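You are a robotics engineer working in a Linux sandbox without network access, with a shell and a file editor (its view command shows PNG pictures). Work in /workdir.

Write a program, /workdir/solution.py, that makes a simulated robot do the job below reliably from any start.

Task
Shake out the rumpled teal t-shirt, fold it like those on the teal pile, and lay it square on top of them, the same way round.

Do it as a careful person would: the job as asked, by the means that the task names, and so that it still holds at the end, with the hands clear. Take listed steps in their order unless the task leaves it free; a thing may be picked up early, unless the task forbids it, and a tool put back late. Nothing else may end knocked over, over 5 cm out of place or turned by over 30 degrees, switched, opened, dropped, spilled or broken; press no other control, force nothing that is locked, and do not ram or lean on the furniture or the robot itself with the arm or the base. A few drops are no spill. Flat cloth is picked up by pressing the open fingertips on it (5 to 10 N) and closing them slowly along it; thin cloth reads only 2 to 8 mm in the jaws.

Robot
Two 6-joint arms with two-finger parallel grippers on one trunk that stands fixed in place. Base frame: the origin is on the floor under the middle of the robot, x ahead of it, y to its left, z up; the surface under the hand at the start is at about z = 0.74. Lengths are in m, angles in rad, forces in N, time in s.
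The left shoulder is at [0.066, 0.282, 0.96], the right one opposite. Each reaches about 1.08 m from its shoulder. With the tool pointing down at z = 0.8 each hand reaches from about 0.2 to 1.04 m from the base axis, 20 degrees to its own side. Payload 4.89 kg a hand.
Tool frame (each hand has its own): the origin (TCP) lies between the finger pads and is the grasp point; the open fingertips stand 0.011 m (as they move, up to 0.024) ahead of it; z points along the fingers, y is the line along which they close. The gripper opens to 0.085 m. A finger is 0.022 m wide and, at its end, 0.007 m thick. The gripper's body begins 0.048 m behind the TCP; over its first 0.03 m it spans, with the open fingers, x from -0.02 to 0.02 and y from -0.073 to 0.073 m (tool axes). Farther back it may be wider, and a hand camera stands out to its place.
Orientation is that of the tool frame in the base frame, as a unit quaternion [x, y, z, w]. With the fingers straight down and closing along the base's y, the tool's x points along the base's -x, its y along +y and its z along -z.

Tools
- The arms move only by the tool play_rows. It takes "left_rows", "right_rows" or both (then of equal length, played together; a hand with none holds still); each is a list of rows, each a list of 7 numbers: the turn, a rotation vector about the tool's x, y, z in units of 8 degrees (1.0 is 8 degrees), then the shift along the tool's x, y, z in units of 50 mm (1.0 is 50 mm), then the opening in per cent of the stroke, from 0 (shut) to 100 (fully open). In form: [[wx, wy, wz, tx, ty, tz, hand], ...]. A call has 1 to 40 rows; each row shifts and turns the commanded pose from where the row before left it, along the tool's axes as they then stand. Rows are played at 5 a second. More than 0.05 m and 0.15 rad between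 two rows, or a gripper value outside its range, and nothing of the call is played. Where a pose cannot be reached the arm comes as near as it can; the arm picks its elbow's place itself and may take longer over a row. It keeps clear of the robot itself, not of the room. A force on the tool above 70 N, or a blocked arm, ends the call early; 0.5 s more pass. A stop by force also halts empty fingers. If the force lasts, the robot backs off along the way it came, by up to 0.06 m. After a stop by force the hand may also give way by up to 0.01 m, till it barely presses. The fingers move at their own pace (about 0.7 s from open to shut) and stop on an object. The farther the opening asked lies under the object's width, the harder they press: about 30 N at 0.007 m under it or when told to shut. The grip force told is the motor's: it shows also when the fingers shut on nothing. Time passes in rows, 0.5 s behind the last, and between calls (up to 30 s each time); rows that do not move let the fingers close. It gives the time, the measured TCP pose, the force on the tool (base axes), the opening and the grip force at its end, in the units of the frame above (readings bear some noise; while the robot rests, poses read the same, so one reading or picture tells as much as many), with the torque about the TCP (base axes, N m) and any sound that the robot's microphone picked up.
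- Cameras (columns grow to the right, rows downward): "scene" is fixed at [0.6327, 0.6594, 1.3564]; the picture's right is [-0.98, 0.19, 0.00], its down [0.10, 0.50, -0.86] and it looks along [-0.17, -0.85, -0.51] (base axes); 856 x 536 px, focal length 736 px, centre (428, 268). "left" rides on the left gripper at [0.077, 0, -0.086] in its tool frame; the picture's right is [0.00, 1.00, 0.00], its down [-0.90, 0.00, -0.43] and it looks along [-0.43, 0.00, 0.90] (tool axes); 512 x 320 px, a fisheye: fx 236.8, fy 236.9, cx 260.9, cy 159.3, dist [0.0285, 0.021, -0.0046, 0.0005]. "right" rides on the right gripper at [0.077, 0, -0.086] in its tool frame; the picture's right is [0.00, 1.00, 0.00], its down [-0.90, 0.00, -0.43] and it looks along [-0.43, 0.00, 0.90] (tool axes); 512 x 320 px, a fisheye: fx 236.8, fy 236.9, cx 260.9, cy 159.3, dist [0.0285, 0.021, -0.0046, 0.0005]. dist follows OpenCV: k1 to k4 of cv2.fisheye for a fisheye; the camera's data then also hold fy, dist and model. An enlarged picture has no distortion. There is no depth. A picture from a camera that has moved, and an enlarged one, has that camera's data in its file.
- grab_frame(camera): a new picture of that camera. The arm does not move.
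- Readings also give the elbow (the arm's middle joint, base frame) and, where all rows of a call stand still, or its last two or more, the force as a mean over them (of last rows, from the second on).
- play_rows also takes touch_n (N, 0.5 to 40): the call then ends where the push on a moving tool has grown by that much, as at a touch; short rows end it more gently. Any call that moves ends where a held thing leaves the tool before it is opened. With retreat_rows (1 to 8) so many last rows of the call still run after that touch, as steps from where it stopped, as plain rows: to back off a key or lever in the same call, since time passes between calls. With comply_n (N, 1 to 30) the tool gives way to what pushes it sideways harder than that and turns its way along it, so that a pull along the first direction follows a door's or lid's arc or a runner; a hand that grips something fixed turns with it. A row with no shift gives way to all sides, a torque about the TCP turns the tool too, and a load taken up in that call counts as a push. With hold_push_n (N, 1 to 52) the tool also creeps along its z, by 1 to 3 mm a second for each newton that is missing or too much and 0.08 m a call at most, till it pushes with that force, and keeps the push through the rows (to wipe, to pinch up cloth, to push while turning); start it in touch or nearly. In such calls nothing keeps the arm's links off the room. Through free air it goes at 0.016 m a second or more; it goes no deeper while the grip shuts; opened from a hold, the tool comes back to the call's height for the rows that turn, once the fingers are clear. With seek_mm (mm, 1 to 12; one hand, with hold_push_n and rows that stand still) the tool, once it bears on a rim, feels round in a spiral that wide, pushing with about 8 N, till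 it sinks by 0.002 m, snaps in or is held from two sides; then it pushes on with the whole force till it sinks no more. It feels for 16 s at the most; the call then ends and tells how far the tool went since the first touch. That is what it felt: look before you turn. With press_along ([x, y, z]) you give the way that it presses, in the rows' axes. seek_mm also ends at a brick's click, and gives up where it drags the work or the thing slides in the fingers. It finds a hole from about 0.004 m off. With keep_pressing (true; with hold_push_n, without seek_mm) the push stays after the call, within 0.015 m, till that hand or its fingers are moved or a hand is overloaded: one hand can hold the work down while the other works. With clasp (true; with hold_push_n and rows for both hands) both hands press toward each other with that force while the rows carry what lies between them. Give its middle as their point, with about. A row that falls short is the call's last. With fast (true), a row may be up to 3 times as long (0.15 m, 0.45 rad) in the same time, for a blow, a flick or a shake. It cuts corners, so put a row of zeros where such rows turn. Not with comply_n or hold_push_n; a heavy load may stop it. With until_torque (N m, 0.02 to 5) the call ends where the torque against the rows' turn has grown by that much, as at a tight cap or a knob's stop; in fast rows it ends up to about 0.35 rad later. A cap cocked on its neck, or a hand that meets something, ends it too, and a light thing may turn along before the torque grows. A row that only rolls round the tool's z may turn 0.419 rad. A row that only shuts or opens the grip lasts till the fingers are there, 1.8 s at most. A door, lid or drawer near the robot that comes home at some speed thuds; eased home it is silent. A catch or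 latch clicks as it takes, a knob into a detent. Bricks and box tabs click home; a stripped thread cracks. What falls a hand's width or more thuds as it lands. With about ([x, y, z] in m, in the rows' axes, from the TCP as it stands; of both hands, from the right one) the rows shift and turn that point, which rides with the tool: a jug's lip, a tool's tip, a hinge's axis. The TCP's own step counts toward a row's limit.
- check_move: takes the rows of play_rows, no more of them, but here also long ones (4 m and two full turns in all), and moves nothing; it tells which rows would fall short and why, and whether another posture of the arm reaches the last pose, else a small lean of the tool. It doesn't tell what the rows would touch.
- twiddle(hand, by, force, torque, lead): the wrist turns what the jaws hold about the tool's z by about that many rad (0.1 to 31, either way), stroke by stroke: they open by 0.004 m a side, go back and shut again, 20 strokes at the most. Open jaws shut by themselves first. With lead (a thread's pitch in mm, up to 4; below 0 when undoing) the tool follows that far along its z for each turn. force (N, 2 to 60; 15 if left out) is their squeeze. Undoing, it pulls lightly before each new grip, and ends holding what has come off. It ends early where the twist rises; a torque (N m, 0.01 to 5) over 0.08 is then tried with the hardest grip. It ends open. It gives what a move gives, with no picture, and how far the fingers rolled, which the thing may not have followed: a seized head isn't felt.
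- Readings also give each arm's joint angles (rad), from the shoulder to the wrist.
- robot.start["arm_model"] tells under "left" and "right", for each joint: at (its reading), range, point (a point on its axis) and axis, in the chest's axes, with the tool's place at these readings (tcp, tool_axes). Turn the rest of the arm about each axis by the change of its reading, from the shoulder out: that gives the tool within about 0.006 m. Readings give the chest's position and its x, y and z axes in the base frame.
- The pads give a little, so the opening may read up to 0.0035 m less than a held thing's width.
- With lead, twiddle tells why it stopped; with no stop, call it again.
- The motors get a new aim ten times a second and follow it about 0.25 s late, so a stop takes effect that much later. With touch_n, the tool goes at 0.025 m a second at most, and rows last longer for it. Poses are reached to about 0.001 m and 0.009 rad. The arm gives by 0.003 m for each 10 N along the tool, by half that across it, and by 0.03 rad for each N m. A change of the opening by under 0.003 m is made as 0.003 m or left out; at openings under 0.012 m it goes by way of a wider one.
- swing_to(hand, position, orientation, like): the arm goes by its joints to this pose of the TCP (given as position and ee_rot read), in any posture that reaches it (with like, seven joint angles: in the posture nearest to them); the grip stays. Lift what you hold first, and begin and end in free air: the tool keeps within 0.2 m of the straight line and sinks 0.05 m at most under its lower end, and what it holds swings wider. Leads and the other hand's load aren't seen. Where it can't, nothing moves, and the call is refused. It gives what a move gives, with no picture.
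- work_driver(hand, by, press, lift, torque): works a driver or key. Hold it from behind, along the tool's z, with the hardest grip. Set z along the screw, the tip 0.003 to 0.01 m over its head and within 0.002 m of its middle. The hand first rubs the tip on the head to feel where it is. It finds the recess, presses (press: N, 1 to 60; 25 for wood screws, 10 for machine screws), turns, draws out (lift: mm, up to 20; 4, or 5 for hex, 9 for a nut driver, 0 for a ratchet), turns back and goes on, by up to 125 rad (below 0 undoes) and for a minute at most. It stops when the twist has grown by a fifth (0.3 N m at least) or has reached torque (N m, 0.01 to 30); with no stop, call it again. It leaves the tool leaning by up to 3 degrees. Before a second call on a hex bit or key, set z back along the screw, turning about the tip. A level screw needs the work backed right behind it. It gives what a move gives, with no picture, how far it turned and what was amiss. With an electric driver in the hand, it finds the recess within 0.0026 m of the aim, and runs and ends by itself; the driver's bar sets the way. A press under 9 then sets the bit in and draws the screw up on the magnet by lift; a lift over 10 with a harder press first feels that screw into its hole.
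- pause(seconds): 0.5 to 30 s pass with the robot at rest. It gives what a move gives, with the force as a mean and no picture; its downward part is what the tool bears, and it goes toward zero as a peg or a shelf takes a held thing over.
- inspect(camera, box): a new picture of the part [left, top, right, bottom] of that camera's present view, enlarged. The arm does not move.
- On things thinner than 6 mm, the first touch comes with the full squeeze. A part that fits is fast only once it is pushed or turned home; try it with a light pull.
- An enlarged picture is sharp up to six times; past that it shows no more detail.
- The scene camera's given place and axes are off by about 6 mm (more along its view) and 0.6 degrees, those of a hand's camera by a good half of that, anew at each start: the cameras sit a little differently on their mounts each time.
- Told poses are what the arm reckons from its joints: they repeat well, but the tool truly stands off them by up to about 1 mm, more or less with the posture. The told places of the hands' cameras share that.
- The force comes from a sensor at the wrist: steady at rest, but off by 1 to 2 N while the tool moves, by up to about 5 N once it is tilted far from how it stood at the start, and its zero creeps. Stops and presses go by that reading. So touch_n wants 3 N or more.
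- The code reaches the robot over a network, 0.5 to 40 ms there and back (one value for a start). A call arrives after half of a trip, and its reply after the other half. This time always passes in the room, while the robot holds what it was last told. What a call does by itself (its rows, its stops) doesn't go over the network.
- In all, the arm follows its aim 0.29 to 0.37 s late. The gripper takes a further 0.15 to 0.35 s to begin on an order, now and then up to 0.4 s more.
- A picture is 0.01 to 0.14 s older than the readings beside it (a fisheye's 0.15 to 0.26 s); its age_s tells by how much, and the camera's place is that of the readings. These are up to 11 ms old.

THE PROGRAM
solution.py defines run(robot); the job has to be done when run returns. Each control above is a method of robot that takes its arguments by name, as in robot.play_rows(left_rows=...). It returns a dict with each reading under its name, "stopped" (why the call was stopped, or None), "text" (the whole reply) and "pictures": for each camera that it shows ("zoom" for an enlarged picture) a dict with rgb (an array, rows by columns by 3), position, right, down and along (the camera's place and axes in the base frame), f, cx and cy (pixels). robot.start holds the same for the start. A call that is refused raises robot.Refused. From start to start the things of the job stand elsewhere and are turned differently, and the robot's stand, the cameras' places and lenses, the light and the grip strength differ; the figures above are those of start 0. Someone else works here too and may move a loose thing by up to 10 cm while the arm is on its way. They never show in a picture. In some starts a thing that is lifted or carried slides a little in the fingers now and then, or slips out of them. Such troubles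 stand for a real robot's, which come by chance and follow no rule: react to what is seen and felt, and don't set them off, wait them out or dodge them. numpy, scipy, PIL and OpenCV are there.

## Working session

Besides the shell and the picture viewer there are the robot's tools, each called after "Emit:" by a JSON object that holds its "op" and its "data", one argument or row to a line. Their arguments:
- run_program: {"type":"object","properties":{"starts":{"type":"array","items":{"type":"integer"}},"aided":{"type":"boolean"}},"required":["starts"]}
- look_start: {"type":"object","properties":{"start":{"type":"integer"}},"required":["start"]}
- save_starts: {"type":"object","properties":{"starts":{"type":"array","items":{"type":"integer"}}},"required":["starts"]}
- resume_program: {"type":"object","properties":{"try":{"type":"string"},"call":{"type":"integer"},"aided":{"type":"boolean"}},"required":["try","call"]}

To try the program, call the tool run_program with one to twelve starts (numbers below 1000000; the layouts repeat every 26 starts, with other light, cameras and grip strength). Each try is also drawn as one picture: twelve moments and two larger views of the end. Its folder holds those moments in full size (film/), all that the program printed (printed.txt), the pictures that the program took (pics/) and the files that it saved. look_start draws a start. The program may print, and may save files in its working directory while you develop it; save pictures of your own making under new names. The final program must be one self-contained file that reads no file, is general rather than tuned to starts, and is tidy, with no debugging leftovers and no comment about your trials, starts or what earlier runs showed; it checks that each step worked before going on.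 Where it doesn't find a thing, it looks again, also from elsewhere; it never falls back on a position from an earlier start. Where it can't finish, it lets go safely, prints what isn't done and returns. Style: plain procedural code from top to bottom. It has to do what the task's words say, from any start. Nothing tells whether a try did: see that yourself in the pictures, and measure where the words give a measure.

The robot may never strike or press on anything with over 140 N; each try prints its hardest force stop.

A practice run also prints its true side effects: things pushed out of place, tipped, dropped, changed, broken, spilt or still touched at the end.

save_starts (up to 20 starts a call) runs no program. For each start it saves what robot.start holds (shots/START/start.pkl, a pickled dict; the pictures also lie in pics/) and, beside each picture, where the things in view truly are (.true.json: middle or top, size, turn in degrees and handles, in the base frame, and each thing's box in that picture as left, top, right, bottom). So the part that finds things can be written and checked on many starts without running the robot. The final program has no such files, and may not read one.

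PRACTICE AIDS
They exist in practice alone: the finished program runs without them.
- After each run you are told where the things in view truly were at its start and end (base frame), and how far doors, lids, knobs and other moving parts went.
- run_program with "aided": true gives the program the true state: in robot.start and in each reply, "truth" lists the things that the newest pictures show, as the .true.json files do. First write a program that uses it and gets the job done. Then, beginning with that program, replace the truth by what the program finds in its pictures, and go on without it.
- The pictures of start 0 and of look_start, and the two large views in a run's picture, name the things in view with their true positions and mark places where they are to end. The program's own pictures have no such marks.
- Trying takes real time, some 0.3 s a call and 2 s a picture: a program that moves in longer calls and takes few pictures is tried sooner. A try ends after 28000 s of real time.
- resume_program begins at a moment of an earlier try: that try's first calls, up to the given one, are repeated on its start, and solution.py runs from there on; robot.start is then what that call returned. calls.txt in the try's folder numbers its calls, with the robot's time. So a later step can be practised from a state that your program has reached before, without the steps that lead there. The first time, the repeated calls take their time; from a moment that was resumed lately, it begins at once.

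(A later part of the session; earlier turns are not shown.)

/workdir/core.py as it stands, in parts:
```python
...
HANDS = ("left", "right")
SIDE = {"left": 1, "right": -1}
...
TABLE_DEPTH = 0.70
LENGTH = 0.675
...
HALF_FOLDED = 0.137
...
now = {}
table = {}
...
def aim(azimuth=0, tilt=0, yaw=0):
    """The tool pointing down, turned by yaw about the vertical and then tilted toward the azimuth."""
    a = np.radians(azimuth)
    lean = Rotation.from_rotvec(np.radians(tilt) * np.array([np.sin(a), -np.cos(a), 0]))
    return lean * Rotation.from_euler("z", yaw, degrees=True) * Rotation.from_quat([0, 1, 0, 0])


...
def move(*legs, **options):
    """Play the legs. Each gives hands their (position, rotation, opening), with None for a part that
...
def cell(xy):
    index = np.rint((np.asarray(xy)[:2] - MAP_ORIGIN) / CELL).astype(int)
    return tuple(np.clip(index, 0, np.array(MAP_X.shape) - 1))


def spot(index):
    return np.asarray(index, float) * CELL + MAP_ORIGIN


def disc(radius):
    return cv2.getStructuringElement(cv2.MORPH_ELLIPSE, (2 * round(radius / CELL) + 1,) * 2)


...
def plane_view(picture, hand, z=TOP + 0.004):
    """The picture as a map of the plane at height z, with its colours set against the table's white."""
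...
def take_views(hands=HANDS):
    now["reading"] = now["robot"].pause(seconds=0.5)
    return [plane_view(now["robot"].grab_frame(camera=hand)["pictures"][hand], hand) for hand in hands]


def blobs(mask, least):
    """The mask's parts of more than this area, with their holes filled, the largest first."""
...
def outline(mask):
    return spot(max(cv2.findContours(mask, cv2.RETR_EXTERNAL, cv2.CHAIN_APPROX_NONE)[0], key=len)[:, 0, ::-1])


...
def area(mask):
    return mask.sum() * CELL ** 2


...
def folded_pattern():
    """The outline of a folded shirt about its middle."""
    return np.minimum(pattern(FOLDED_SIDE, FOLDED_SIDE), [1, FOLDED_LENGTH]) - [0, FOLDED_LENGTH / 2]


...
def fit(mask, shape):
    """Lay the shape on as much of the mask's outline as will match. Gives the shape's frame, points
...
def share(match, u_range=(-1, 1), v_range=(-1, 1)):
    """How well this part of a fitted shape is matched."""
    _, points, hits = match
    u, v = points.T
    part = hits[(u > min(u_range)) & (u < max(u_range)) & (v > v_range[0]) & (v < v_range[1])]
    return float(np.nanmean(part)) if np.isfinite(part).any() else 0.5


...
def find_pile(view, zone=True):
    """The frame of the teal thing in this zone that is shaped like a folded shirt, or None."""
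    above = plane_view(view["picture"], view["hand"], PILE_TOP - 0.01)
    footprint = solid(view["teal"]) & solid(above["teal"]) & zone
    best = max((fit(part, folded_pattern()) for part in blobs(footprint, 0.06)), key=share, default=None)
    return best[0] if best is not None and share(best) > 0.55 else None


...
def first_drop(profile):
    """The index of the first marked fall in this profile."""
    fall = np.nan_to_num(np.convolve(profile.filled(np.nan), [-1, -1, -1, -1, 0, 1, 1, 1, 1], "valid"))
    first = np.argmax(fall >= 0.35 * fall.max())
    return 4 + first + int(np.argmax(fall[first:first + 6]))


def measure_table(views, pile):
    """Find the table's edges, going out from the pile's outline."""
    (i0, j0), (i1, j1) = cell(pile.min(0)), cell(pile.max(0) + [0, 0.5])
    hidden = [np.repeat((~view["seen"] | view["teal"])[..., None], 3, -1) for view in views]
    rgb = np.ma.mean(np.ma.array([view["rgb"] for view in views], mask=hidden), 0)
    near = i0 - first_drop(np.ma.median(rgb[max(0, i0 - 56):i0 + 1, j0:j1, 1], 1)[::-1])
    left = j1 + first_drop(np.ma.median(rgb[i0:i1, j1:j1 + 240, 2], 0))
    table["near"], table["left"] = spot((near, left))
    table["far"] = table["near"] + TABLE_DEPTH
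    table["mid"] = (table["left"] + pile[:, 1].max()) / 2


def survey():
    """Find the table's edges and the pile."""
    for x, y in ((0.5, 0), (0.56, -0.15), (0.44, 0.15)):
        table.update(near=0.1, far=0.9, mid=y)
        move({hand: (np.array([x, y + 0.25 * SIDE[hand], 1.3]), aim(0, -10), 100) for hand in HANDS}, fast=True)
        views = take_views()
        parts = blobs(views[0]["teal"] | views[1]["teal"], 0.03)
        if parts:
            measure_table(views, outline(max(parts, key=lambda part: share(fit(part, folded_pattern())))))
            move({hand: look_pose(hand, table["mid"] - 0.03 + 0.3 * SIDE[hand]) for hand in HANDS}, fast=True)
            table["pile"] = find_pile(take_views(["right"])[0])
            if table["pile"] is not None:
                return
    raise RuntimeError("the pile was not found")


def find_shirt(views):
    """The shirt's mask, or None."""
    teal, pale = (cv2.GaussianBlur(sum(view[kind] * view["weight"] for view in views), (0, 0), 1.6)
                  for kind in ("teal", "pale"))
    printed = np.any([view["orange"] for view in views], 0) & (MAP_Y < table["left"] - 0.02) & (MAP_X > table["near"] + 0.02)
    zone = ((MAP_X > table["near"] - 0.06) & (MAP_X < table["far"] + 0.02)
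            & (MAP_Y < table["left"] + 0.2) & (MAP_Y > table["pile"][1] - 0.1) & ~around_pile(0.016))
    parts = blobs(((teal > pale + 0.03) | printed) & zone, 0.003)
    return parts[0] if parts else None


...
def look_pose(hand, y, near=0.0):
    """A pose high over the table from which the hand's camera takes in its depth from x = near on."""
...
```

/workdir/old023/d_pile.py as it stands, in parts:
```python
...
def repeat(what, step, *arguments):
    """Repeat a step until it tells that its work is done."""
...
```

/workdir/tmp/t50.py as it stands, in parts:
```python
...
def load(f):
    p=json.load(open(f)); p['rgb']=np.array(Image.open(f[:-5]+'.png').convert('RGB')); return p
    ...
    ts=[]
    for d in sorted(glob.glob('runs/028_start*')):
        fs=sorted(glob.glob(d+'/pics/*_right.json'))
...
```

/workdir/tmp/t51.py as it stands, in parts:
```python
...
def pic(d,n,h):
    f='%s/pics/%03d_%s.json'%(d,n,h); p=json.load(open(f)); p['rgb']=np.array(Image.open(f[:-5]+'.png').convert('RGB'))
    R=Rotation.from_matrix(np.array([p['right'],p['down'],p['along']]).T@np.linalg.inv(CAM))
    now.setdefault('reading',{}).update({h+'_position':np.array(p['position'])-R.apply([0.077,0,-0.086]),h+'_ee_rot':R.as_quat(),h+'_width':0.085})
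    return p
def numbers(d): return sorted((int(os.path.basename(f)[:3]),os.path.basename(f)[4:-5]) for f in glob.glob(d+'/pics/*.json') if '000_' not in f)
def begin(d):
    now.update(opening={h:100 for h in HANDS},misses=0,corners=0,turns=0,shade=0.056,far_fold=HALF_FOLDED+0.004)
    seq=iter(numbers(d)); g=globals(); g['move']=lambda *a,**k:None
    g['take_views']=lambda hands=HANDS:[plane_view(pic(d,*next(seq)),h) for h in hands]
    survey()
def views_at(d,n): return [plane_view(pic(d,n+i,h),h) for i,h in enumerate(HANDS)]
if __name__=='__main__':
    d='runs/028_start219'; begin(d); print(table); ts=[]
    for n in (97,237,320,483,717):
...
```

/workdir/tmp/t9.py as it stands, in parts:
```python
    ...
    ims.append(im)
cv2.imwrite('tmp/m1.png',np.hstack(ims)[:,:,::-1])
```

```bash
cd /workdir && cat > tmp/t52.py <<'EOF'
exec(open('/workdir/tmp/t51.py').read().split("if __name__")[0])
for d in sorted(glob.glob('runs/028_start*')):
    ns=numbers(d); begin(d)
    l=[n for n,h in ns if h=='left'][1]
    ys=[json.load(open('%s/pics/%03d_%s.json'%(d,l+i,h)))['position'][1] for i,h in enumerate(HANDS)]
    print(d[-3:],ns[:5],'replay near %.3f left %.3f mid %.3f | real mid %.3f'%(table['near'],table['left'],table['mid'],np.mean(ys)))
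d='runs/028_start219'
table.update(near=0.1,far=0.9,mid=0)
views=views_at(d,3)
parts=blobs(views[0]['teal']|views[1]['teal'],0.03)
for p in parts: print(area(p),share(fit(p,folded_pattern())),outline(p).min(0),outline(p).max(0))
pile=outline(max(parts,key=lambda part: share(fit(part,folded_pattern()))))
(i0,j0),(i1,j1)=cell(pile.min(0)),cell(pile.max(0)+[0,0.5])
hidden=[np.repeat((~v['seen']|v['teal'])[...,None],3,-1) for v in views]
rgb=np.ma.mean(np.ma.array([v['rgb'] for v in views],mask=hidden),0)
prof=np.ma.median(rgb[i0:i1,j1:j1+240,2],0); print(spot((i0,j1)),np.round(prof.filled(np.nan),2))
fall=np.nan_to_num(np.convolve(prof.filled(np.nan),[-1,-1,-1,-1,0,1,1,1,1],'valid')); print(np.round(fall[:20],2),fall.max())
im=np.hstack([np.uint8(np.clip(200*x,0,255))[::-1,::-1] for x in (rgb.filled(0),views[0]['rgb']*views[0]['seen'][...,None])]); cv2.imwrite('tmp/m1.png',im[:,:,::-1])
EOF
python3 tmp/t52.py
```

```text
208 [(3, 'left'), (4, 'right'), (7, 'right'), (11, 'left'), (12, 'right')] replay near 0.403 left 0.498 mid 0.078 | real mid 0.078
211 [(3, 'left'), (4, 'right'), (8, 'right'), (11, 'left'), (12, 'right')] replay near 0.490 left 0.595 mid 0.172 | real mid 0.173
213 [(3, 'left'), (4, 'right'), (7, 'right'), (11, 'left'), (12, 'right')] replay near 0.495 left 0.395 mid -0.028 | real mid -0.027
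214 [(3, 'left'), (4, 'right'), (8, 'right'), (11, 'left'), (12, 'right')] replay near 0.440 left 0.560 mid 0.131 | real mid 0.131
216 [(3, 'left'), (4, 'right'), (8, 'right'), (11, 'left'), (12, 'right')] replay near 0.453 left 0.460 mid 0.037 | real mid 0.037
217 [(3, 'left'), (4, 'right'), (8, 'right'), (11, 'left'), (12, 'right')] replay near 0.195 left 0.605 mid 0.181 | real mid 0.182
219 [(3, 'left'), (4, 'right'), (8, 'right'), (11, 'left'), (12, 'right')] replay near 0.500 left 0.507 mid 0.082 | real mid -0.088
221 [(3, 'left'), (4, 'right'), (7, 'right'), (11, 'left'), (12, 'right')] replay near 0.297 left 0.415 mid -0.009 | real mid -0.010
222 [(3, 'left'), (4, 'right'), (8, 'right'), (11, 'left'), (12, 'right')] replay near 0.310 left 0.502 mid 0.080 | real mid 0.080
225 [(3, 'left'), (4, 'right'), (8, 'right'), (11, 'left'), (12, 'right')] replay near 0.540 left 0.458 mid 0.031 | real mid 0.032
230 [(3, 'left'), (4, 'right'), (7, 'right'), (11, 'left'), (12, 'right')] replay near 0.443 left 0.260 mid -0.166 | real mid -0.166
233 [(3, 'left'), (4, 'right'), (8, 'right'), (11, 'left'), (12, 'right')] replay near 0.450 left 0.560 mid 0.138 | real mid 0.138
0.10668125 0.5231677327436851 [ 0.5675 -0.6575] [ 0.93   -0.3425]
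0.042575 0.27021193880557914 [ 0.64   -0.0125] [0.905  0.2225]
[0.5675 0.1575] [0.83 0.82 0.82 0.82 0.81 0.79 0.79 0.78 0.78 0.77 0.78 0.77 0.77 0.77
 0.78 0.79 0.78 0.79 0.8  0.81 0.81 0.81 0.82 0.83 0.83 0.84 0.84 0.84
 0.85 0.86 0.86 0.86 0.86 0.86 0.86 0.86 0.86 0.86 0.86 0.87 0.87 0.86
 0.86 0.86 0.86 0.87 0.87 0.87 0.87 0.87 0.87 0.87 0.87 0.87 0.87 0.87
 0.87 0.87 0.87 0.87 0.87 0.87 0.86 0.86 0.86 0.86 0.86 0.86 0.86 0.85
 0.85 0.85 0.85 0.85 0.84 0.84 0.84 0.84 0.84 0.84 0.84 0.83 0.83 0.83
 0.83 0.83 0.83 0.83 0.83 0.82 0.82 0.82 0.82 0.82 0.82 0.82 0.82 0.82
 0.82 0.82 0.82 0.82 0.82 0.82 0.82 0.82 0.82 0.82 0.81 0.81 0.81 0.81
 0.81 0.81 0.81 0.81 0.81 0.81 0.81 0.81 0.81 0.81 0.81 0.81 0.81 0.81
 0.81 0.81 0.81 0.81 0.81 0.81 0.81 0.81 0.81 0.8  0.79 0.74 0.67 0.59
 0.51 0.42 0.36 0.31 0.28 0.28 0.29 0.32 0.35 0.37 0.37 0.38 0.38 0.39
 0.39 0.38 0.38 0.39 0.39 0.39 0.39 0.39 0.39 0.39 0.38 0.38 0.38 0.38
 0.38 0.38 0.38 0.38 0.39 0.38 0.38 0.38 0.38 0.38 0.38 0.38 0.38 0.38
 0.38 0.38 0.38 0.38 0.38 0.38 0.38 0.38 0.38 0.38 0.38 0.38 0.37 0.37
 0.37 0.37 0.37 0.37 0.37 0.37 0.37 0.37 0.37 0.37 0.37 0.37 0.37 0.38
 0.38 0.38 0.38 0.38 0.38 0.38 0.38 0.38 0.38 0.38 0.38 0.38 0.38 0.38
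 0.38 0.38 0.38 0.38 0.39 0.39 0.39 0.39 0.39 0.39 0.38 0.38 0.38 0.38
 0.38 0.38]
[ 0.15  0.15  0.13  0.1   0.08  0.05  0.02 -0.   -0.03 -0.05 -0.07 -0.08
 -0.1  -0.11 -0.11 -0.12 -0.12 -0.11 -0.1  -0.1 ] 1.4108791947364807
```

View /workdir/tmp/m1.png

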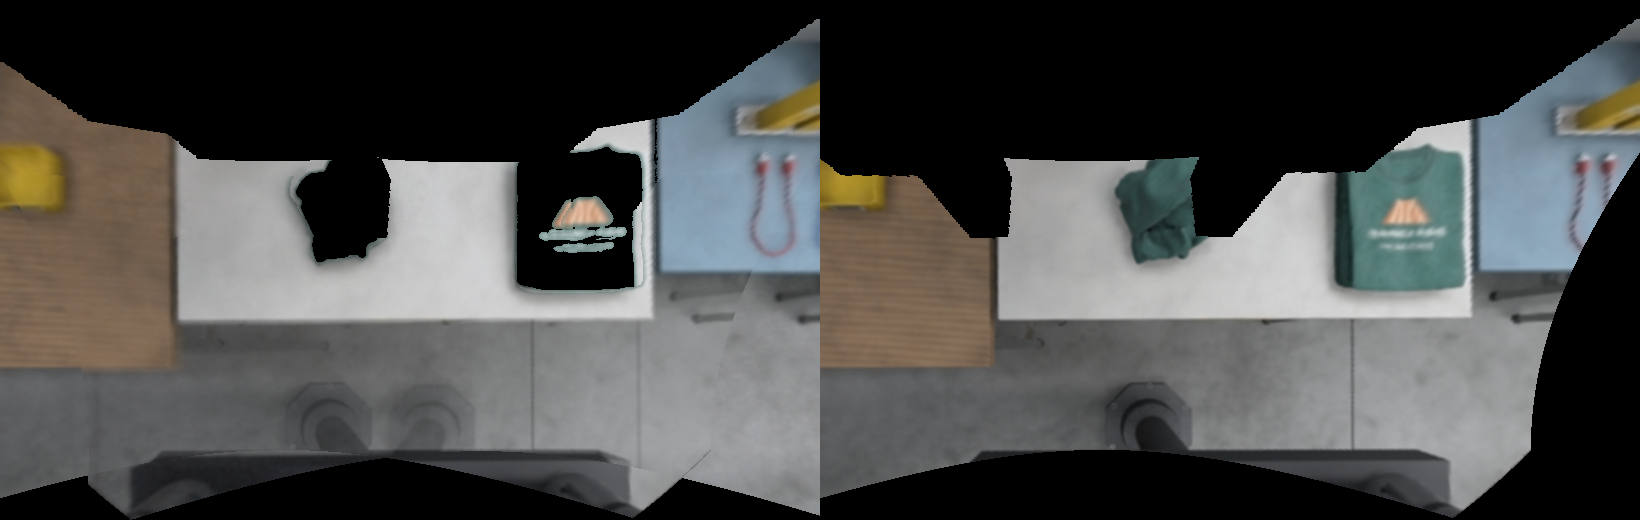

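```bash
cd /workdir && cat > tmp/t53.py <<'EOF'
exec(open('/workdir/tmp/t51.py').read().split("if __name__")[0])
def first_views(d):
    ps=[pic(d,3+i,h) for i,h in enumerate(HANDS)]
    for h in HANDS: now['reading'].update({h+'_position':np.array([0.5,0.25*SIDE[h],1.3]),h+'_ee_rot':aim(0,-10).as_quat(),h+'_width':0.0853})
    table.update(near=0.1,far=0.9,mid=0)
    return [plane_view(p,h) for p,h in zip(ps,HANDS)]
if __name__=='__main__':
  for d in sorted(glob.glob('runs/02[6-8]_start*')):
    try: views=first_views(d)
    except Exception as e: print(d,e); continue
    parts=blobs(views[0]['teal']|views[1]['teal'],0.03)
    pile=outline(max(parts,key=lambda part: share(fit(part,folded_pattern()))))
    measure_table(views,pile)
    (i0,j0),(i1,j1)=cell(pile.min(0)),cell(pile.max(0)+[0,0.5])
    hidden=[np.repeat((~v['seen']|v['teal'])[...,None],3,-1) for v in views]
    rgb=np.ma.mean(np.ma.array([v['rgb'] for v in views],mask=hidden),0)
    prof=np.ma.median(rgb[i0:i1,j1:j1+240,2],0)
    fall=np.nan_to_num(np.convolve(prof.filled(np.nan),[-1,-1,-1,-1,0,1,1,1,1],'valid'))
    print(d,'near %.3f left %.3f room %.3f'%(table['near'],table['left'],table['left']-pile[:,1].max()),'false fall %.2f of max %.2f'%(fall[:110].max(),fall.max()),'teal to',[round(outline(p)[:,1].max()-pile[:,1].max(),2) for p in parts],[round(share(fit(p,folded_pattern())),2) for p in parts])
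    if '219' in d: print(np.round(prof[:24].filled(np.nan),2))
EOF
python3 tmp/t53.py; ls runs | cut -d_ -f1 | uniq -c | tr '\n' ' '; cat mk.sh; cat dev*.py new/dev*.py 2>/dev/null | head -80
```

```text
runs/026_start144 near 0.295 left 0.500 room 0.838 false fall 0.04 of max 1.29 teal to [np.float64(0.0), np.float64(0.47)] [0.53, 0.26]
runs/026_start145 near 0.345 left 0.505 room 0.852 false fall 0.05 of max 1.70 teal to [np.float64(0.0), np.float64(0.47)] [0.58, 0.28]
runs/026_start146 near 0.395 left 0.402 room 0.847 false fall 0.45 of max 2.13 teal to [np.float64(0.0), np.float64(0.54)] [0.58, 0.25]
runs/026_start147 near 0.545 left 0.455 room 0.850 false fall 0.08 of max 2.30 teal to [np.float64(0.0), np.float64(0.49)] [0.57, 0.42]
runs/026_start148 near 0.400 left 0.402 room 0.845 false fall 0.06 of max 1.66 teal to [np.float64(0.0), np.float64(0.46)] [0.59, 0.34]
runs/026_start149 near 0.350 left 0.500 room 0.843 false fall 0.04 of max 1.40 teal to [np.float64(0.0), np.float64(0.47)] [0.53, 0.25]
runs/026_start150 near 0.445 left 0.442 room 0.838 false fall 0.06 of max 0.91 teal to [np.float64(0.0), np.float64(0.46)] [0.58, 0.33]
runs/026_start151 near 0.393 left 0.455 room 0.847 false fall 0.05 of max 1.97 teal to [np.float64(0.0), np.float64(0.44)] [0.55, 0.29]
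runs/026_start152 near 0.450 left 0.257 room 0.847 false fall 0.03 of max 2.70 teal to [np.float64(0.0), np.float64(0.49)] [0.4, 0.31]
runs/026_start153 near 0.393 left 0.438 room 0.830 false fall 0.05 of max 0.91 teal to [np.float64(0.0), np.float64(0.46)] [0.55, 0.34]
runs/026_start154 near 0.345 left 0.460 room 0.853 false fall 0.03 of max 2.42 teal to [np.float64(0.0), np.float64(0.48)] [0.52, 0.28]
runs/026_start155 near 0.450 left 0.552 room 0.843 false fall 0.05 of max 1.31 teal to [np.float64(0.0), np.float64(0.57)] [0.54, 0.22]
runs/027_start146 [Errno 2] No such file or directory: 'runs/027_start146/pics/003_left.json'
runs/028_start208 near 0.403 left 0.498 room 0.840 false fall 0.05 of max 1.14 teal to [np.float64(0.0), np.float64(0.47)] [0.45, 0.3]
runs/028_start211 near 0.490 left 0.597 room 0.848 false fall 0.06 of max 1.25 teal to [np.float64(0.0), np.float64(0.5)] [0.59, 0.28]
runs/028_start213 near 0.495 left 0.395 room 0.845 false fall 0.05 of max 1.97 teal to [np.float64(0.0), np.float64(0.49)] [0.46, 0.43]
runs/028_start214 near 0.440 left 0.560 room 0.858 false fall 0.03 of max 2.08 teal to [np.float64(0.0), np.float64(0.49)] [0.5, 0.26]
runs/028_start216 near 0.453 left 0.460 room 0.845 false fall 0.04 of max 1.97 teal to [np.float64(0.0), np.float64(0.5)] [0.59, 0.24]
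runs/028_start217 near 0.195 left 0.605 room 0.848 false fall 0.49 of max 2.26 teal to [np.float64(0.0), np.float64(0.57)] [0.48, 0.39]
runs/028_start219 near 0.500 left 0.167 room 0.510 false fall 0.68 of max 1.41 teal to [np.float64(0.0), np.float64(0.56)] [0.52, 0.26]
[0.89 0.88 0.87 0.83 0.76 0.71 0.7  0.69 0.7  0.7  0.73 0.74 0.75 0.77
 0.78 0.78 0.78 0.79 0.8  0.81 0.81 0.8  0.81 0.82]
runs/028_start221 near 0.297 left 0.415 room 0.848 false fall 0.04 of max 2.08 teal to [np.float64(0.0), np.float64(0.48)] [0.49, 0.28]
runs/028_start222 near 0.310 left 0.502 room 0.845 false fall 0.04 of max 1.50 teal to [np.float64(0.0), np.float64(0.47)] [0.57, 0.26]
runs/028_start225 near 0.540 left 0.458 room 0.853 false fall 0.04 of max 2.50 teal to [np.float64(0.0), np.float64(0.49)] [0.55, 0.41]
runs/028_start230 near 0.443 left 0.260 room 0.853 false fall 0.03 of max 1.73 teal to [np.float64(0.0), np.float64(0.49)] [0.52, 0.29]
runs/028_start233 near 0.450 left 0.560 room 0.845 false fall 0.04 of max 1.81 teal to [np.float64(0.0), np.float64(0.58)] [0.51, 0.24]
      1 003       1 004       4 005      12 006       6 007       6 008       6 009       1 010       1 011       1 012       1 013       1 014       1 015       1 016       1 017       1 018       6 019       6 020       6 021       1 022       6 023       6 024       6 025      12 026       1 027      12 028 cd /workdir/new; cat a_base.py b_see.py c_cloth.py d_pile.py > ../core.py; cat ../core.py dev.py $1 > ../solution.py; cd ..; python3 -c "import solution"; wc -l core.py


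# ======== dev only
import time as _time, pickle as _pickle, sys as _sys, traceback as _tb
_D={'n':0,'t0':_time.time(),'T':None,'limit':2500,'real':8000}
def say(*a):
    with open('log.txt','a') as f: print(*a,file=f)
def _who():
    f=_sys._getframe(2); names=[]
    while f and len(names)<3:
        if f.f_code.co_name not in ('move','wrapper','<listcomp>','call'): names.append(f.f_code.co_name)
        f=f.f_back
    return '<'.join(names[:2])
class _Stop(BaseException): pass
class _Spy:
    def __init__(s,robot): s.robot=robot; s.start=robot.start; s.Refused=robot.Refused
    def __getattr__(s,name):
        def call(**kw):
            r=getattr(s.robot,name)(**kw); _D['n']+=1
            for t in (r.get('truth') or []):
                if 'neck' in t: _D['T']=t
            if 'left_position' in r:
                n=max(len(kw.get(h+'_rows',[])) for h in HANDS)
                o=f"{_D['n']:3d} {_who()}[{n}] t={r['clock']} R{_time.time()-_D['t0']:.0f}"
                for h in HANDS: o+=f" | {h[0]} {np.round(r[h+'_position'],3).tolist()} F{r[h+'_wrist_force']} w{r[h+'_width']}"
                say(o)
                if r['stopped']: say('      STOP',r['stopped'][:110])
                for l in r['text'].split('\n'):
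                    if not l.startswith(('clock','left_','right_','chest','left joints','right joints','stopped in','stops so far')): say('      >',l[:200])
                if r['clock']>_D['limit'] or _time.time()-_D['t0']>_D['real']: now['reading']=r; raise _Stop()
            return r
        return call
def _snap():
    if not _D.get('mock'): now['robot'].grab_frame(camera='scene')
def _wrap(name,before=None,after=None,show=False):
    inner=globals()[name]
    def wrapper(*a,**k):
        if before: before(*a,**k)
        try: out=inner(*a,**k)
        except RuntimeError as e:
            if show: say('!!',name,e,[(f.name,f.lineno) for f in _tb.extract_tb(e.__traceback__) if f.name not in ('wrapper','next_step','choose')])
            raise
        if after: after(out,*a,**k)
        return out
    globals()[name]=wrapper
def _dump(views,*a,**k):
    if _D.get('mock'): return
    _pickle.dump(dict(pics={v['hand']:v['picture'] for v in views},reading={k:v for k,v in now['reading'].items() if k not in('pictures','arm_model')},T=_D['T'],table=dict(table)),open(f"{_D['n']:03d}_look.pkl",'wb'))
    if _D['T']: say('      T',_D['n'],_D['T']['own_corners'],_D['T']['neck'],_D['T']['lies_open'])
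def _fit(out,mask,shape):
    if shape[:,1].min()<-0.1: say('   fit folded',np.round(out[0],3),round(share(out),2)); return
    say('   fit',len(shape),np.round(out[0],3),'all %.2f neck %.2f'%(share(out),share(out,(-.11,.11),(-1,.05))),*['| sh %.2f sl %.2f seam %.2f hem %.2f'%(share(out,(s*.08,s*.2),(-1,.08)),share(out,(s*.24,s)),share(out,(s*.14,s*.25),(.4,.66)),share(out,(s*.05,s*.22),(.65,1))) for s in (-1,1)])
_wrap('take_views',after=_dump); _wrap('fit',after=_fit)
for _n in ('survey',): _wrap(_n,after=lambda *a:say(table),show=True)
for _n in ('print_area','folded_frame','overhang','tighten','trail','centred','end_of','neck_u','sides_at','clamp_pile'): _wrap(_n,after=lambda out,*a,_n=_n,**k:say('  ',_n,out))
_wrap('pinch',before=lambda spots,*a,**k:say('   pinch',{h:(np.round(p,3).tolist(),round(angle_of(d))) for h,(p,d) in spots.items()}),after=lambda *a,**k:say('   yaws',[round(yaw_of(h)) for h in HANDS]))
_wrap('release',before=lambda *a,**k:_snap())
_wrap('look',after=lambda *a:_snap()); _wrap('look_at_pile',after=lambda *a:(_snap(),say('   pile',table['pile'])))
_wrap('lay_away',before=lambda *a,**k:_snap())
for _n in ('spread_by_corners','spread_by_shoulders','turn_over','fold_near_side','fold_collar_over','push_pile','turn_pile','draw_onto_pile','lift_off_pile'): _wrap(_n,before=lambda *a,_n=_n,**k:say('==',_n,_D['n'],[x for x in a if isinstance(x,(float,str))]))
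_wrap('next_step',after=lambda out,*a:say('->',out),show=True); [_wrap(_n,show=True) for _n in ('stack_shirt','move_pile','draw_onto_pile','lift_off_pile','lies_square')]
_wrap('look_at_both',after=lambda out:(_snap(),say('   pile both',table['pile'],'tail',out[1],'area',area(out[2]))))
_run=run
def run(robot):
    _D['t0']=_time.time(); _D['n']=0
    try: _main(_Spy(robot))
    except _Stop: say('time is up')
    except Exception: say(_tb.format_exc()); raise
_main=_run

def _lenient(name,loose):
    inner=globals()[name]
    def wrapper(*a):
        global LEEWAY
        out=inner(*a); ok=out is not None and out is not False and out is not np.False_
        say('   verdict',name,ok)
        if not ok and loose:
            keep=LEEWAY; LEEWAY=loose
            try: out=inner(*a)
            finally: LEEWAY=keep
```

```bash
cd /workdir && for d in runs/026_start* runs/027_start* runs/022_start*; do echo -n "$d "; grep -o 't=[0-9.]* R[0-9]*' $d/log.txt | tail -1; done; for d in runs/028_start*; do echo "$d $(stat -c %y $d/printed.txt | cut -c12-19) first $(stat -c %y $d/pics/003_left.png | cut -c12-19) $(tail -1 $d/calls.txt)"; done; nproc; cp core.py core_028.py
```

```text
runs/026_start144 t=773.7 R8015
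runs/026_start145 t=482.9 R5527
runs/026_start146 t=459.2 R5545
runs/026_start147 t=765.7 R8017
runs/026_start148 t=312.6 R3939
runs/026_start149 t=356.9 R4442
runs/026_start150 t=374.6 R4606
runs/026_start151 t=303.5 R3732
runs/026_start152 t=396.6 R4597
runs/026_start153 t=626.2 R6691
runs/026_start154 t=540.6 R5915
runs/026_start155 t=468.2 R5448
runs/027_start146 t=189.0 R153
runs/022_start35 t=308.7 R850
runs/028_start208 02:02:38 first 00:00:00 171 298.5 s grab_frame
runs/028_start211 02:03:14 first 00:00:00 289 561.1 s grab_frame
runs/028_start213 02:03:22 first 00:00:00 622 1321.0 s grab_frame
runs/028_start214 02:02:39 first 00:00:00 295 573.4 s grab_frame
runs/028_start216 02:03:20 first 00:00:00 248 499.1 s grab_frame
runs/028_start217 02:03:12 first 00:00:00 160 283.4 s grab_frame
runs/028_start219 06:36:29 first 00:00:00 768 1632.3 s play_rows
runs/028_start221 02:02:39 first 00:00:00 390 789.4 s grab_frame
runs/028_start222 02:02:39 first 00:00:00 436 885.4 s grab_frame
runs/028_start225 02:02:39 first 00:00:00 191 355.9 s grab_frame
runs/028_start230 02:03:22 first 00:00:00 184 330.9 s grab_frame
runs/028_start233 02:02:39 first 00:00:00 227 437.5 s grab_frame
2
```

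```bash
cd /workdir && python3 - <<'EOF'
s=open('new/b_see.py').read()
old=s[s.index("def measure_table"):s.index("def find_shirt")]
new='''def measure_table(views, pile):
    """Find the table's edges, going out from the pile's outline. The left one is sought from a shirt's
    length on, and clear of the shadows round the cloth."""
    def colours(margin):
        hidden = [np.dstack([~view["seen"] | (cv2.dilate(np.uint8(view["teal"]), disc(margin)) > 0)] * 3) for view in views]
        return np.ma.mean(np.ma.array([view["rgb"] for view in views], mask=hidden), 0)

    (i0, j0), (i1, j1), (_, j2) = cell(pile.min(0)), cell(pile.max(0) + [0, 0.5]), cell(pile.max(0) + [0, LENGTH])
    near = i0 - first_drop(np.ma.median(colours(0)[max(0, i0 - 56):i0 + 1, j0:j1, 1], 1)[::-1])
    left = j2 + first_drop(np.ma.median(colours(0.03)[i0:i1, j2:j2 + 170, 2], 0))
    table["near"], table["left"] = spot((near, left))
    table["far"] = table["near"] + TABLE_DEPTH
    table["mid"] = (table["left"] + pile[:, 1].max()) / 2


def survey():
    """Find the table's edges and the pile."""
    for x, y in ((0.5, 0), (0.56, -0.15), (0.44, 0.15)):
        table.update(near=0.1, far=0.9, mid=y)
        move({hand: (np.array([x, y + 0.25 * SIDE[hand], 1.3]), aim(0, -10), 100) for hand in HANDS}, fast=True)
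        views = take_views()
        parts = blobs(views[0]["teal"] | views[1]["teal"], 0.03)
        if parts:
            pile = max(parts, key=lambda part: min(area(part), 0.09) * share(fit(part, folded_pattern())))
            measure_table(views, outline(pile))
            move({hand: look_pose(hand, table["mid"] - 0.03 + 0.3 * SIDE[hand]) for hand in HANDS}, fast=True)
            table["pile"] = find_pile(take_views(["right"])[0])
            if table["pile"] is not None and np.linalg.norm(spot(np.argwhere(pile).mean(0)) - table["pile"][:2]) < 0.2:
                return
    raise RuntimeError("the pile was not found")


'''
open('new/b_see.py','w').write(s.replace(old,new))
EOF
cat new/a_base.py new/b_see.py new/c_cloth.py new/d_pile.py > core.py; diff core_028.py core.py
cat > tmp/t54.py <<'EOF'
exec(open('/workdir/tmp/t53.py').read().split("if __name__")[0])
old={}; exec(open('core_028.py').read(),old); old['table'].update(near=0.1,far=0.9,mid=0)
for d in sorted(glob.glob('runs/02[68]_start*')):
    views=first_views(d); old['table'].update(near=0.1,far=0.9,mid=0)
    parts=blobs(views[0]['teal']|views[1]['teal'],0.03)
    sc=[min(area(p),0.09)*share(fit(p,folded_pattern())) for p in parts]
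    pile=outline(parts[int(np.argmax(sc))])
    measure_table(views,pile); old['measure_table'](views,pile)
    print(d,*['%s %.4f/%.4f'%(k,table[k],old['table'][k]) for k in ('near','left','mid')],'SAME' if all(table[k]==old['table'][k] for k in table) else 'DIFF',np.round([area(p) for p in parts],3),np.round(sc,3))
EOF
python3 tmp/t54.py
```

```text
459,464c459,467
<     """Find the table's edges, going out from the pile's outline."""
<     (i0, j0), (i1, j1) = cell(pile.min(0)), cell(pile.max(0) + [0, 0.5])
<     hidden = [np.repeat((~view["seen"] | view["teal"])[..., None], 3, -1) for view in views]
<     rgb = np.ma.mean(np.ma.array([view["rgb"] for view in views], mask=hidden), 0)
<     near = i0 - first_drop(np.ma.median(rgb[max(0, i0 - 56):i0 + 1, j0:j1, 1], 1)[::-1])
<     left = j1 + first_drop(np.ma.median(rgb[i0:i1, j1:j1 + 240, 2], 0))
---
>     """Find the table's edges, going out from the pile's outline. The left one is sought from a shirt's
>     length on, and clear of the shadows round the cloth."""
>     def colours(margin):
>         hidden = [np.dstack([~view["seen"] | (cv2.dilate(np.uint8(view["teal"]), disc(margin)) > 0)] * 3) for view in views]
>         return np.ma.mean(np.ma.array([view["rgb"] for view in views], mask=hidden), 0)
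> 
>     (i0, j0), (i1, j1), (_, j2) = cell(pile.min(0)), cell(pile.max(0) + [0, 0.5]), cell(pile.max(0) + [0, LENGTH])
>     near = i0 - first_drop(np.ma.median(colours(0)[max(0, i0 - 56):i0 + 1, j0:j1, 1], 1)[::-1])
>     left = j2 + first_drop(np.ma.median(colours(0.03)[i0:i1, j2:j2 + 170, 2], 0))
478c481,482
<             measure_table(views, outline(max(parts, key=lambda part: share(fit(part, folded_pattern())))))
---
>             pile = max(parts, key=lambda part: min(area(part), 0.09) * share(fit(part, folded_pattern())))
>             measure_table(views, outline(pile))
481c485
<             if table["pile"] is not None:
---
>             if table["pile"] is not None and np.linalg.norm(spot(np.argwhere(pile).mean(0)) - table["pile"][:2]) < 0.2:Traceback (most recent call last):
  File "/workdir/tmp/t54.py", line 1, in <module>
    exec(open('/workdir/tmp/t53.py').read().split("if __name__")[0])
    ~~~~^^^^^^^^^^^^^^^^^^^^^^^^^^^^^^^^^^^^^^^^^^^^^^^^^^^^^^^^^^^^
  File "<string>", line 1
    exec(open('/workdir/tmp/t51.py').read().split("
                                                  ^
SyntaxError: unterminated string literal (detected at line 1)
```

```bash
cd /workdir && python3 - <<'EOF'
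a=open('tmp/t51.py').read().split("if __name__")[0]
b=open('tmp/t53.py').read().split("\n",1)[1].split("if __name__")[0]
open('tmp/rep.py','w').write(a+b)
s=open('tmp/t54.py').read().split("\n",1)[1]
open('tmp/t54.py','w').write("exec(open('/workdir/tmp/rep.py').read())\n"+s)
EOF
python3 tmp/t54.py
```

```text
runs/026_start144 near 0.2950/0.2950 left 0.5000/0.5000 mid 0.0812/0.0812 SAME [0.106 0.052] [0.048 0.014]
runs/026_start145 near 0.3450/0.3450 left 0.5050/0.5050 mid 0.0787/0.0787 SAME [0.114 0.056] [0.052 0.016]
runs/026_start146 near 0.3950/0.3950 left 0.4025/0.4025 mid -0.0213/-0.0213 SAME [0.104 0.043] [0.053 0.011]
runs/026_start147 near 0.5450/0.5450 left 0.4550/0.4550 mid 0.0300/0.0300 SAME [0.1   0.043] [0.051 0.013]
runs/026_start148 near 0.4000/0.4000 left 0.4025/0.4025 mid -0.0200/-0.0200 SAME [0.112 0.059] [0.053 0.018]
runs/026_start149 near 0.3500/0.3500 left 0.5000/0.5000 mid 0.0787/0.0787 SAME [0.108 0.049] [0.048 0.012]
runs/026_start150 near 0.4450/0.4450 left 0.4425/0.4425 mid 0.0237/0.0237 SAME [0.107 0.046] [0.053 0.015]
runs/026_start151 near 0.3925/0.3925 left 0.4550/0.4550 mid 0.0312/0.0312 SAME [0.11  0.054] [0.049 0.016]
runs/026_start152 near 0.4500/0.4500 left 0.2575/0.2575 mid -0.1663/-0.1663 SAME [0.121 0.068] [0.036 0.021]
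runs/026_start153 near 0.3925/0.3925 left 0.4375/0.4375 mid 0.0225/0.0225 SAME [0.109 0.051] [0.049 0.017]
runs/026_start154 near 0.3450/0.3450 left 0.4600/0.4600 mid 0.0337/0.0337 SAME [0.107 0.055] [0.047 0.015]
runs/026_start155 near 0.4500/0.4500 left 0.5525/0.5525 mid 0.1312/0.1312 SAME [0.104 0.05 ] [0.049 0.011]
runs/028_start208 near 0.4025/0.4025 left 0.4975/0.4975 mid 0.0775/0.0775 SAME [0.11  0.047] [0.041 0.012]
runs/028_start211 near 0.4900/0.4900 left 0.5975/0.5975 mid 0.1737/0.1737 SAME [0.109 0.051] [0.053 0.014]
runs/028_start213 near 0.4950/0.4950 left 0.3950/0.3950 mid -0.0275/-0.0275 SAME [0.11  0.049] [0.041 0.015]
runs/028_start214 near 0.4400/0.4400 left 0.5600/0.5600 mid 0.1312/0.1312 SAME [0.108 0.051] [0.045 0.013]
runs/028_start216 near 0.4525/0.4525 left 0.4600/0.4600 mid 0.0375/0.0375 SAME [0.105 0.047] [0.053 0.011]
runs/028_start217 near 0.1950/0.1950 left 0.6050/0.6050 mid 0.1812/0.1812 SAME [0.111 0.054] [0.044 0.016]
runs/028_start219 near 0.5000/0.5000 left 0.5075/0.1675 mid 0.0825/-0.0875 DIFF [0.105 0.038] [0.047 0.01 ]
runs/028_start221 near 0.2975/0.2975 left 0.4150/0.4150 mid -0.0088/-0.0088 SAME [0.106 0.057] [0.044 0.016]
runs/028_start222 near 0.3100/0.3100 left 0.5025/0.5025 mid 0.0800/0.0800 SAME [0.114 0.056] [0.051 0.014]
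runs/028_start225 near 0.5400/0.5400 left 0.4575/0.4575 mid 0.0312/0.0312 SAME [0.102 0.044] [0.05  0.013]
runs/028_start230 near 0.4425/0.4425 left 0.2600/0.2600 mid -0.1663/-0.1663 SAME [0.115 0.063] [0.047 0.018]
runs/028_start233 near 0.4500/0.4500 left 0.5600/0.5600 mid 0.1375/0.1375 SAME [0.107 0.052] [0.046 0.011]
```

```bash
cd /workdir && cat core.py > solution.py && cat >> solution.py <<'EOF'


# ======== dev only: survey test
def run(robot):
    now.update(robot=robot, reading=robot.start, opening={hand: 100 for hand in HANDS},
               misses=0, corners=0, turns=0, shade=0.056, far_fold=HALF_FOLDED + 0.004)
    survey()
    room = 2 * (table["left"] - table["mid"])
    print("SURVEY clock %.1f near %.3f left %.3f room %.3f pile %s gap %.3f" % (now["reading"]["clock"], table["near"], table["left"], room,
          np.round(table["pile"], 3), table["pile"][0] - table["near"]))
    raise SystemError("survey test only")
EOF
python3 -c "import solution"
```

```text
(no output)
```

Emit:
{"op": "run_program", "data": {
  "starts": [312,313,314,315,316,317,318,319,320,321,322,323],
  "aided": true
}}

```text
start 312: the program crashed; ended at 5 s after 7 calls; force stops 0; side effects: none; picture: runs/029_start312/film.png
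truly, at the start (base frame, m): teal t-shirt middle [0.628, -0.004, 0.785], its own corners (two of the hem, then the upper outer ends) [[0.626, -0.016, 0.795], [0.713, 0.008, 0.741], [0.65, -0.019, 0.741], [0.625, 0.122, 0.741]], the middle of its top edge [0.632, 0.034, 0.744], 13% lying open
truly, at the end (base frame, m): teal t-shirt middle [0.628, -0.004, 0.785], its own corners (two of the hem, then the upper outer ends) [[0.626, -0.016, 0.795], [0.713, 0.008, 0.741], [0.65, -0.019, 0.741], [0.625, 0.122, 0.741]], the middle of its top edge [0.632, 0.034, 0.744], 13% lying open
SURVEY clock 4.9 near 0.398 left 0.510 room 0.853 pile [ 0.643 -0.486  1.575] gap 0.246
Traceback (most recent call last):
  File "solution.py", line 1253, in run
    raise SystemError("survey test only")
SystemError: survey test only

start 313: the program crashed; ended at 5 s after 7 calls; force stops 0; side effects: none; picture: runs/029_start313/film.png
truly, at the start (base frame, m): teal t-shirt middle [0.764, 0.066, 0.785], its own corners (two of the hem, then the upper outer ends) [[0.767, 0.054, 0.795], [0.841, 0.105, 0.741], [0.79, 0.059, 0.741], [0.721, 0.184, 0.741]], the middle of its top edge [0.756, 0.104, 0.744], 13% lying open; folded teal t-shirt middle [0.741, -0.484, 0.769], turned -89.0 degrees; folded teal t-shirt middle [0.758, -0.479, 0.749], turned -91.0 degrees
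truly, at the end (base frame, m): teal t-shirt middle [0.764, 0.066, 0.785], its own corners (two of the hem, then the upper outer ends) [[0.767, 0.054, 0.795], [0.841, 0.105, 0.741], [0.79, 0.059, 0.741], [0.721, 0.184, 0.741]], the middle of its top edge [0.756, 0.104, 0.744], 13% lying open
SURVEY clock 5.0 near 0.490 left 0.492 room 0.833 pile [ 0.732 -0.49   1.572] gap 0.242
Traceback (most recent call last):
  File "solution.py", line 1253, in run
    raise SystemError("survey test only")
SystemError: survey test only

start 314: the program crashed; ended at 6 s after 7 calls; force stops 0; side effects: none; picture: runs/029_start314/film.png
truly, at the start (base frame, m): teal t-shirt middle [0.697, -0.086, 0.785], its own corners (two of the hem, then the upper outer ends) [[0.7, -0.098, 0.795], [0.769, -0.039, 0.741], [0.723, -0.09, 0.741], [0.641, 0.026, 0.741]], the middle of its top edge [0.684, -0.05, 0.744], 13% lying open
truly, at the end (base frame, m): teal t-shirt middle [0.697, -0.086, 0.785], its own corners (two of the hem, then the upper outer ends) [[0.7, -0.098, 0.795], [0.769, -0.039, 0.741], [0.723, -0.09, 0.741], [0.641, 0.026, 0.741]], the middle of its top edge [0.684, -0.05, 0.744], 13% lying open
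SURVEY clock 5.8 near 0.443 left 0.405 room 0.848 pile [ 0.68  -0.587  1.577] gap 0.238
Traceback (most recent call last):
  File "solution.py", line 1253, in run
    raise SystemError("survey test only")
SystemError: survey test only

start 315: the program crashed; ended at 6 s after 7 calls; force stops 0; side effects: none; picture: runs/029_start315/film.png
truly, at the start (base frame, m): teal t-shirt middle [0.716, 0.117, 0.785], its own corners (two of the hem, then the upper outer ends) [[0.717, 0.106, 0.795], [0.797, 0.148, 0.741], [0.741, 0.108, 0.741], [0.686, 0.24, 0.741]], the middle of its top edge [0.711, 0.156, 0.744], 13% lying open; folded teal t-shirt middle [0.741, -0.384, 0.769], turned -89.0 degrees
truly, at the end (base frame, m): teal t-shirt middle [0.716, 0.117, 0.785], its own corners (two of the hem, then the upper outer ends) [[0.717, 0.106, 0.795], [0.797, 0.148, 0.741], [0.741, 0.108, 0.741], [0.686, 0.24, 0.741]], the middle of its top edge [0.711, 0.156, 0.744], 13% lying open
SURVEY clock 5.5 near 0.492 left 0.610 room 0.850 pile [ 0.733 -0.38   1.583] gap 0.241
Traceback (most recent call last):
  File "solution.py", line 1253, in run
    raise SystemError("survey test only")
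SystemError: survey test only

start 316: the program crashed; ended at 5 s after 7 calls; force stops 0; side effects: none; picture: runs/029_start316/film.png
truly, at the start (base frame, m): teal t-shirt middle [0.72, 0.011, 0.785], its own corners (two of the hem, then the upper outer ends) [[0.717, -0.001, 0.795], [0.807, 0.009, 0.741], [0.741, -0.007, 0.741], [0.738, 0.135, 0.741]], the middle of its top edge [0.731, 0.048, 0.744], 13% lying open; folded teal t-shirt middle [0.691, -0.534, 0.769], turned -89.0 degrees; folded teal t-shirt middle [0.708, -0.529, 0.749], turned -91.0 degrees
truly, at the end (base frame, m): teal t-shirt middle [0.72, 0.011, 0.785], its own corners (two of the hem, then the upper outer ends) [[0.717, -0.001, 0.795], [0.807, 0.009, 0.741], [0.741, -0.007, 0.741], [0.738, 0.135, 0.741]], the middle of its top edge [0.731, 0.048, 0.744], 13% lying open
SURVEY clock 5.0 near 0.448 left 0.438 room 0.830 pile [ 0.689 -0.538  1.579] gap 0.242
Traceback (most recent call last):
  File "solution.py", line 1253, in run
    raise SystemError("survey test only")
SystemError: survey test only

start 317: the program crashed; ended at 4 s after 7 calls; force stops 0; side effects: none; picture: runs/029_start317/film.png
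truly, at the start (base frame, m): teal t-shirt middle [0.689, -0.073, 0.785], its own corners (two of the hem, then the upper outer ends) [[0.692, -0.085, 0.795], [0.763, -0.028, 0.741], [0.716, -0.077, 0.741], [0.637, 0.041, 0.741]], the middle of its top edge [0.678, -0.036, 0.744], 13% lying open
truly, at the end (base frame, m): teal t-shirt middle [0.689, -0.073, 0.785], its own corners (two of the hem, then the upper outer ends) [[0.692, -0.085, 0.795], [0.763, -0.028, 0.741], [0.716, -0.077, 0.741], [0.637, 0.041, 0.741]], the middle of its top edge [0.678, -0.036, 0.744], 13% lying open
SURVEY clock 4.4 near 0.492 left 0.410 room 0.855 pile [ 0.735 -0.586  1.571] gap 0.242
Traceback (most recent call last):
  File "solution.py", line 1253, in run
    raise SystemError("survey test only")
SystemError: survey test only

start 318: the program crashed; ended at 5 s after 7 calls; force stops 0; side effects: none; picture: runs/029_start318/film.png
truly, at the start (base frame, m): teal t-shirt middle [0.651, 0.057, 0.785], its own corners (two of the hem, then the upper outer ends) [[0.651, 0.045, 0.795], [0.732, 0.086, 0.741], [0.676, 0.047, 0.741], [0.623, 0.179, 0.741]], the middle of its top edge [0.647, 0.095, 0.744], 13% lying open
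truly, at the end (base frame, m): teal t-shirt middle [0.651, 0.057, 0.785], its own corners (two of the hem, then the upper outer ends) [[0.651, 0.045, 0.795], [0.732, 0.086, 0.741], [0.676, 0.047, 0.741], [0.623, 0.179, 0.741]], the middle of its top edge [0.647, 0.095, 0.744], 13% lying open
SURVEY clock 4.8 near 0.443 left 0.530 room 0.825 pile [ 0.689 -0.444  1.577] gap 0.246
Traceback (most recent call last):
  File "solution.py", line 1253, in run
    raise SystemError("survey test only")
SystemError: survey test only

start 319: the program crashed; ended at 6 s after 7 calls; force stops 0; side effects: none; picture: runs/029_start319/film.png
truly, at the start (base frame, m): teal t-shirt middle [0.735, -0.105, 0.785], its own corners (two of the hem, then the upper outer ends) [[0.735, -0.117, 0.795], [0.82, -0.085, 0.741], [0.759, -0.117, 0.741], [0.721, 0.02, 0.741]], the middle of its top edge [0.736, -0.066, 0.744], 13% lying open
truly, at the end (base frame, m): teal t-shirt middle [0.735, -0.105, 0.785], its own corners (two of the hem, then the upper outer ends) [[0.735, -0.117, 0.795], [0.82, -0.085, 0.741], [0.759, -0.117, 0.741], [0.721, 0.02, 0.741]], the middle of its top edge [0.736, -0.066, 0.744], 13% lying open
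SURVEY clock 5.6 near 0.443 left 0.392 room 0.840 pile [ 0.681 -0.592  1.578] gap 0.239
Traceback (most recent call last):
  File "solution.py", line 1253, in run
    raise SystemError("survey test only")
SystemError: survey test only

start 320: the program crashed; ended at 5 s after 7 calls; force stops 0; side effects: none; picture: runs/029_start320/film.png
truly, at the start (base frame, m): teal t-shirt middle [0.698, -0.022, 0.785], its own corners (two of the hem, then the upper outer ends) [[0.702, -0.033, 0.795], [0.766, 0.03, 0.741], [0.725, -0.024, 0.741], [0.634, 0.086, 0.741]], the middle of its top edge [0.682, 0.013, 0.744], 13% lying open; folded teal t-shirt middle [0.691, -0.534, 0.769], turned -89.0 degrees; folded teal t-shirt middle [0.708, -0.529, 0.749], turned -91.0 degrees
truly, at the end (base frame, m): teal t-shirt middle [0.698, -0.022, 0.785], its own corners (two of the hem, then the upper outer ends) [[0.702, -0.033, 0.795], [0.766, 0.03, 0.741], [0.725, -0.024, 0.741], [0.634, 0.086, 0.741]], the middle of its top edge [0.682, 0.013, 0.744], 13% lying open
SURVEY clock 5.0 near 0.445 left 0.452 room 0.850 pile [ 0.689 -0.538  1.583] gap 0.244
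Traceback (most recent call last):
  File "solution.py", line 1253, in run
    raise SystemError("survey test only")
SystemError: survey test only

start 321: the program crashed; ended at 6 s after 7 calls; force stops 0; side effects: none; picture: runs/029_start321/film.png
truly, at the start (base frame, m): teal t-shirt middle [0.38, 0.178, 0.785], its own corners (two of the hem, then the upper outer ends) [[0.38, 0.166, 0.795], [0.463, 0.203, 0.741], [0.405, 0.167, 0.741], [0.358, 0.302, 0.741]], the middle of its top edge [0.378, 0.217, 0.744], 13% lying open
truly, at the end (base frame, m): teal t-shirt middle [0.38, 0.178, 0.785], its own corners (two of the hem, then the upper outer ends) [[0.38, 0.166, 0.795], [0.463, 0.203, 0.741], [0.405, 0.167, 0.741], [0.358, 0.302, 0.741]], the middle of its top edge [0.378, 0.217, 0.744], 13% lying open
SURVEY clock 6.4 near 0.200 left 0.600 room 0.842 pile [ 0.438 -0.388  1.579] gap 0.238
Traceback (most recent call last):
  File "solution.py", line 1253, in run
    raise SystemError("survey test only")
SystemError: survey test only

start 322: the program crashed; ended at 5 s after 7 calls; force stops 0; side effects: none; picture: runs/029_start322/film.png
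truly, at the start (base frame, m): teal t-shirt middle [0.654, 0.071, 0.785], its own corners (two of the hem, then the upper outer ends) [[0.65, 0.059, 0.795], [0.74, 0.063, 0.741], [0.673, 0.051, 0.741], [0.68, 0.194, 0.741]], the middle of its top edge [0.667, 0.107, 0.744], 13% lying open
truly, at the end (base frame, m): teal t-shirt middle [0.654, 0.071, 0.785], its own corners (two of the hem, then the upper outer ends) [[0.65, 0.059, 0.795], [0.74, 0.063, 0.741], [0.673, 0.051, 0.741], [0.68, 0.194, 0.741]], the middle of its top edge [0.667, 0.107, 0.744], 13% lying open
SURVEY clock 5.1 near 0.503 left 0.502 room 0.843 pile [ 0.728 -0.48   1.584] gap 0.226
Traceback (most recent call last):
  File "solution.py", line 1253, in run
    raise SystemError("survey test only")
SystemError: survey test only

start 323: the program crashed; ended at 5 s after 7 calls; force stops 0; side effects: none; picture: runs/029_start323/film.png
truly, at the start (base frame, m): teal t-shirt middle [0.754, 0.069, 0.785], its own corners (two of the hem, then the upper outer ends) [[0.76, 0.058, 0.795], [0.818, 0.128, 0.741], [0.781, 0.07, 0.741], [0.68, 0.171, 0.741]], the middle of its top edge [0.736, 0.103, 0.744], 13% lying open; folded teal t-shirt middle [0.741, -0.484, 0.769], turned -89.0 degrees; folded teal t-shirt middle [0.758, -0.479, 0.749], turned -91.0 degrees
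truly, at the end (base frame, m): teal t-shirt middle [0.754, 0.069, 0.785], its own corners (two of the hem, then the upper outer ends) [[0.76, 0.058, 0.795], [0.818, 0.128, 0.741], [0.781, 0.07, 0.741], [0.68, 0.171, 0.741]], the middle of its top edge [0.736, 0.103, 0.744], 13% lying open
SURVEY clock 5.2 near 0.495 left 0.517 room 0.857 pile [ 0.74  -0.478  1.579] gap 0.245
Traceback (most recent call last):
  File "solution.py", line 1253, in run
    raise SystemError("survey test only")
SystemError: survey test only
```

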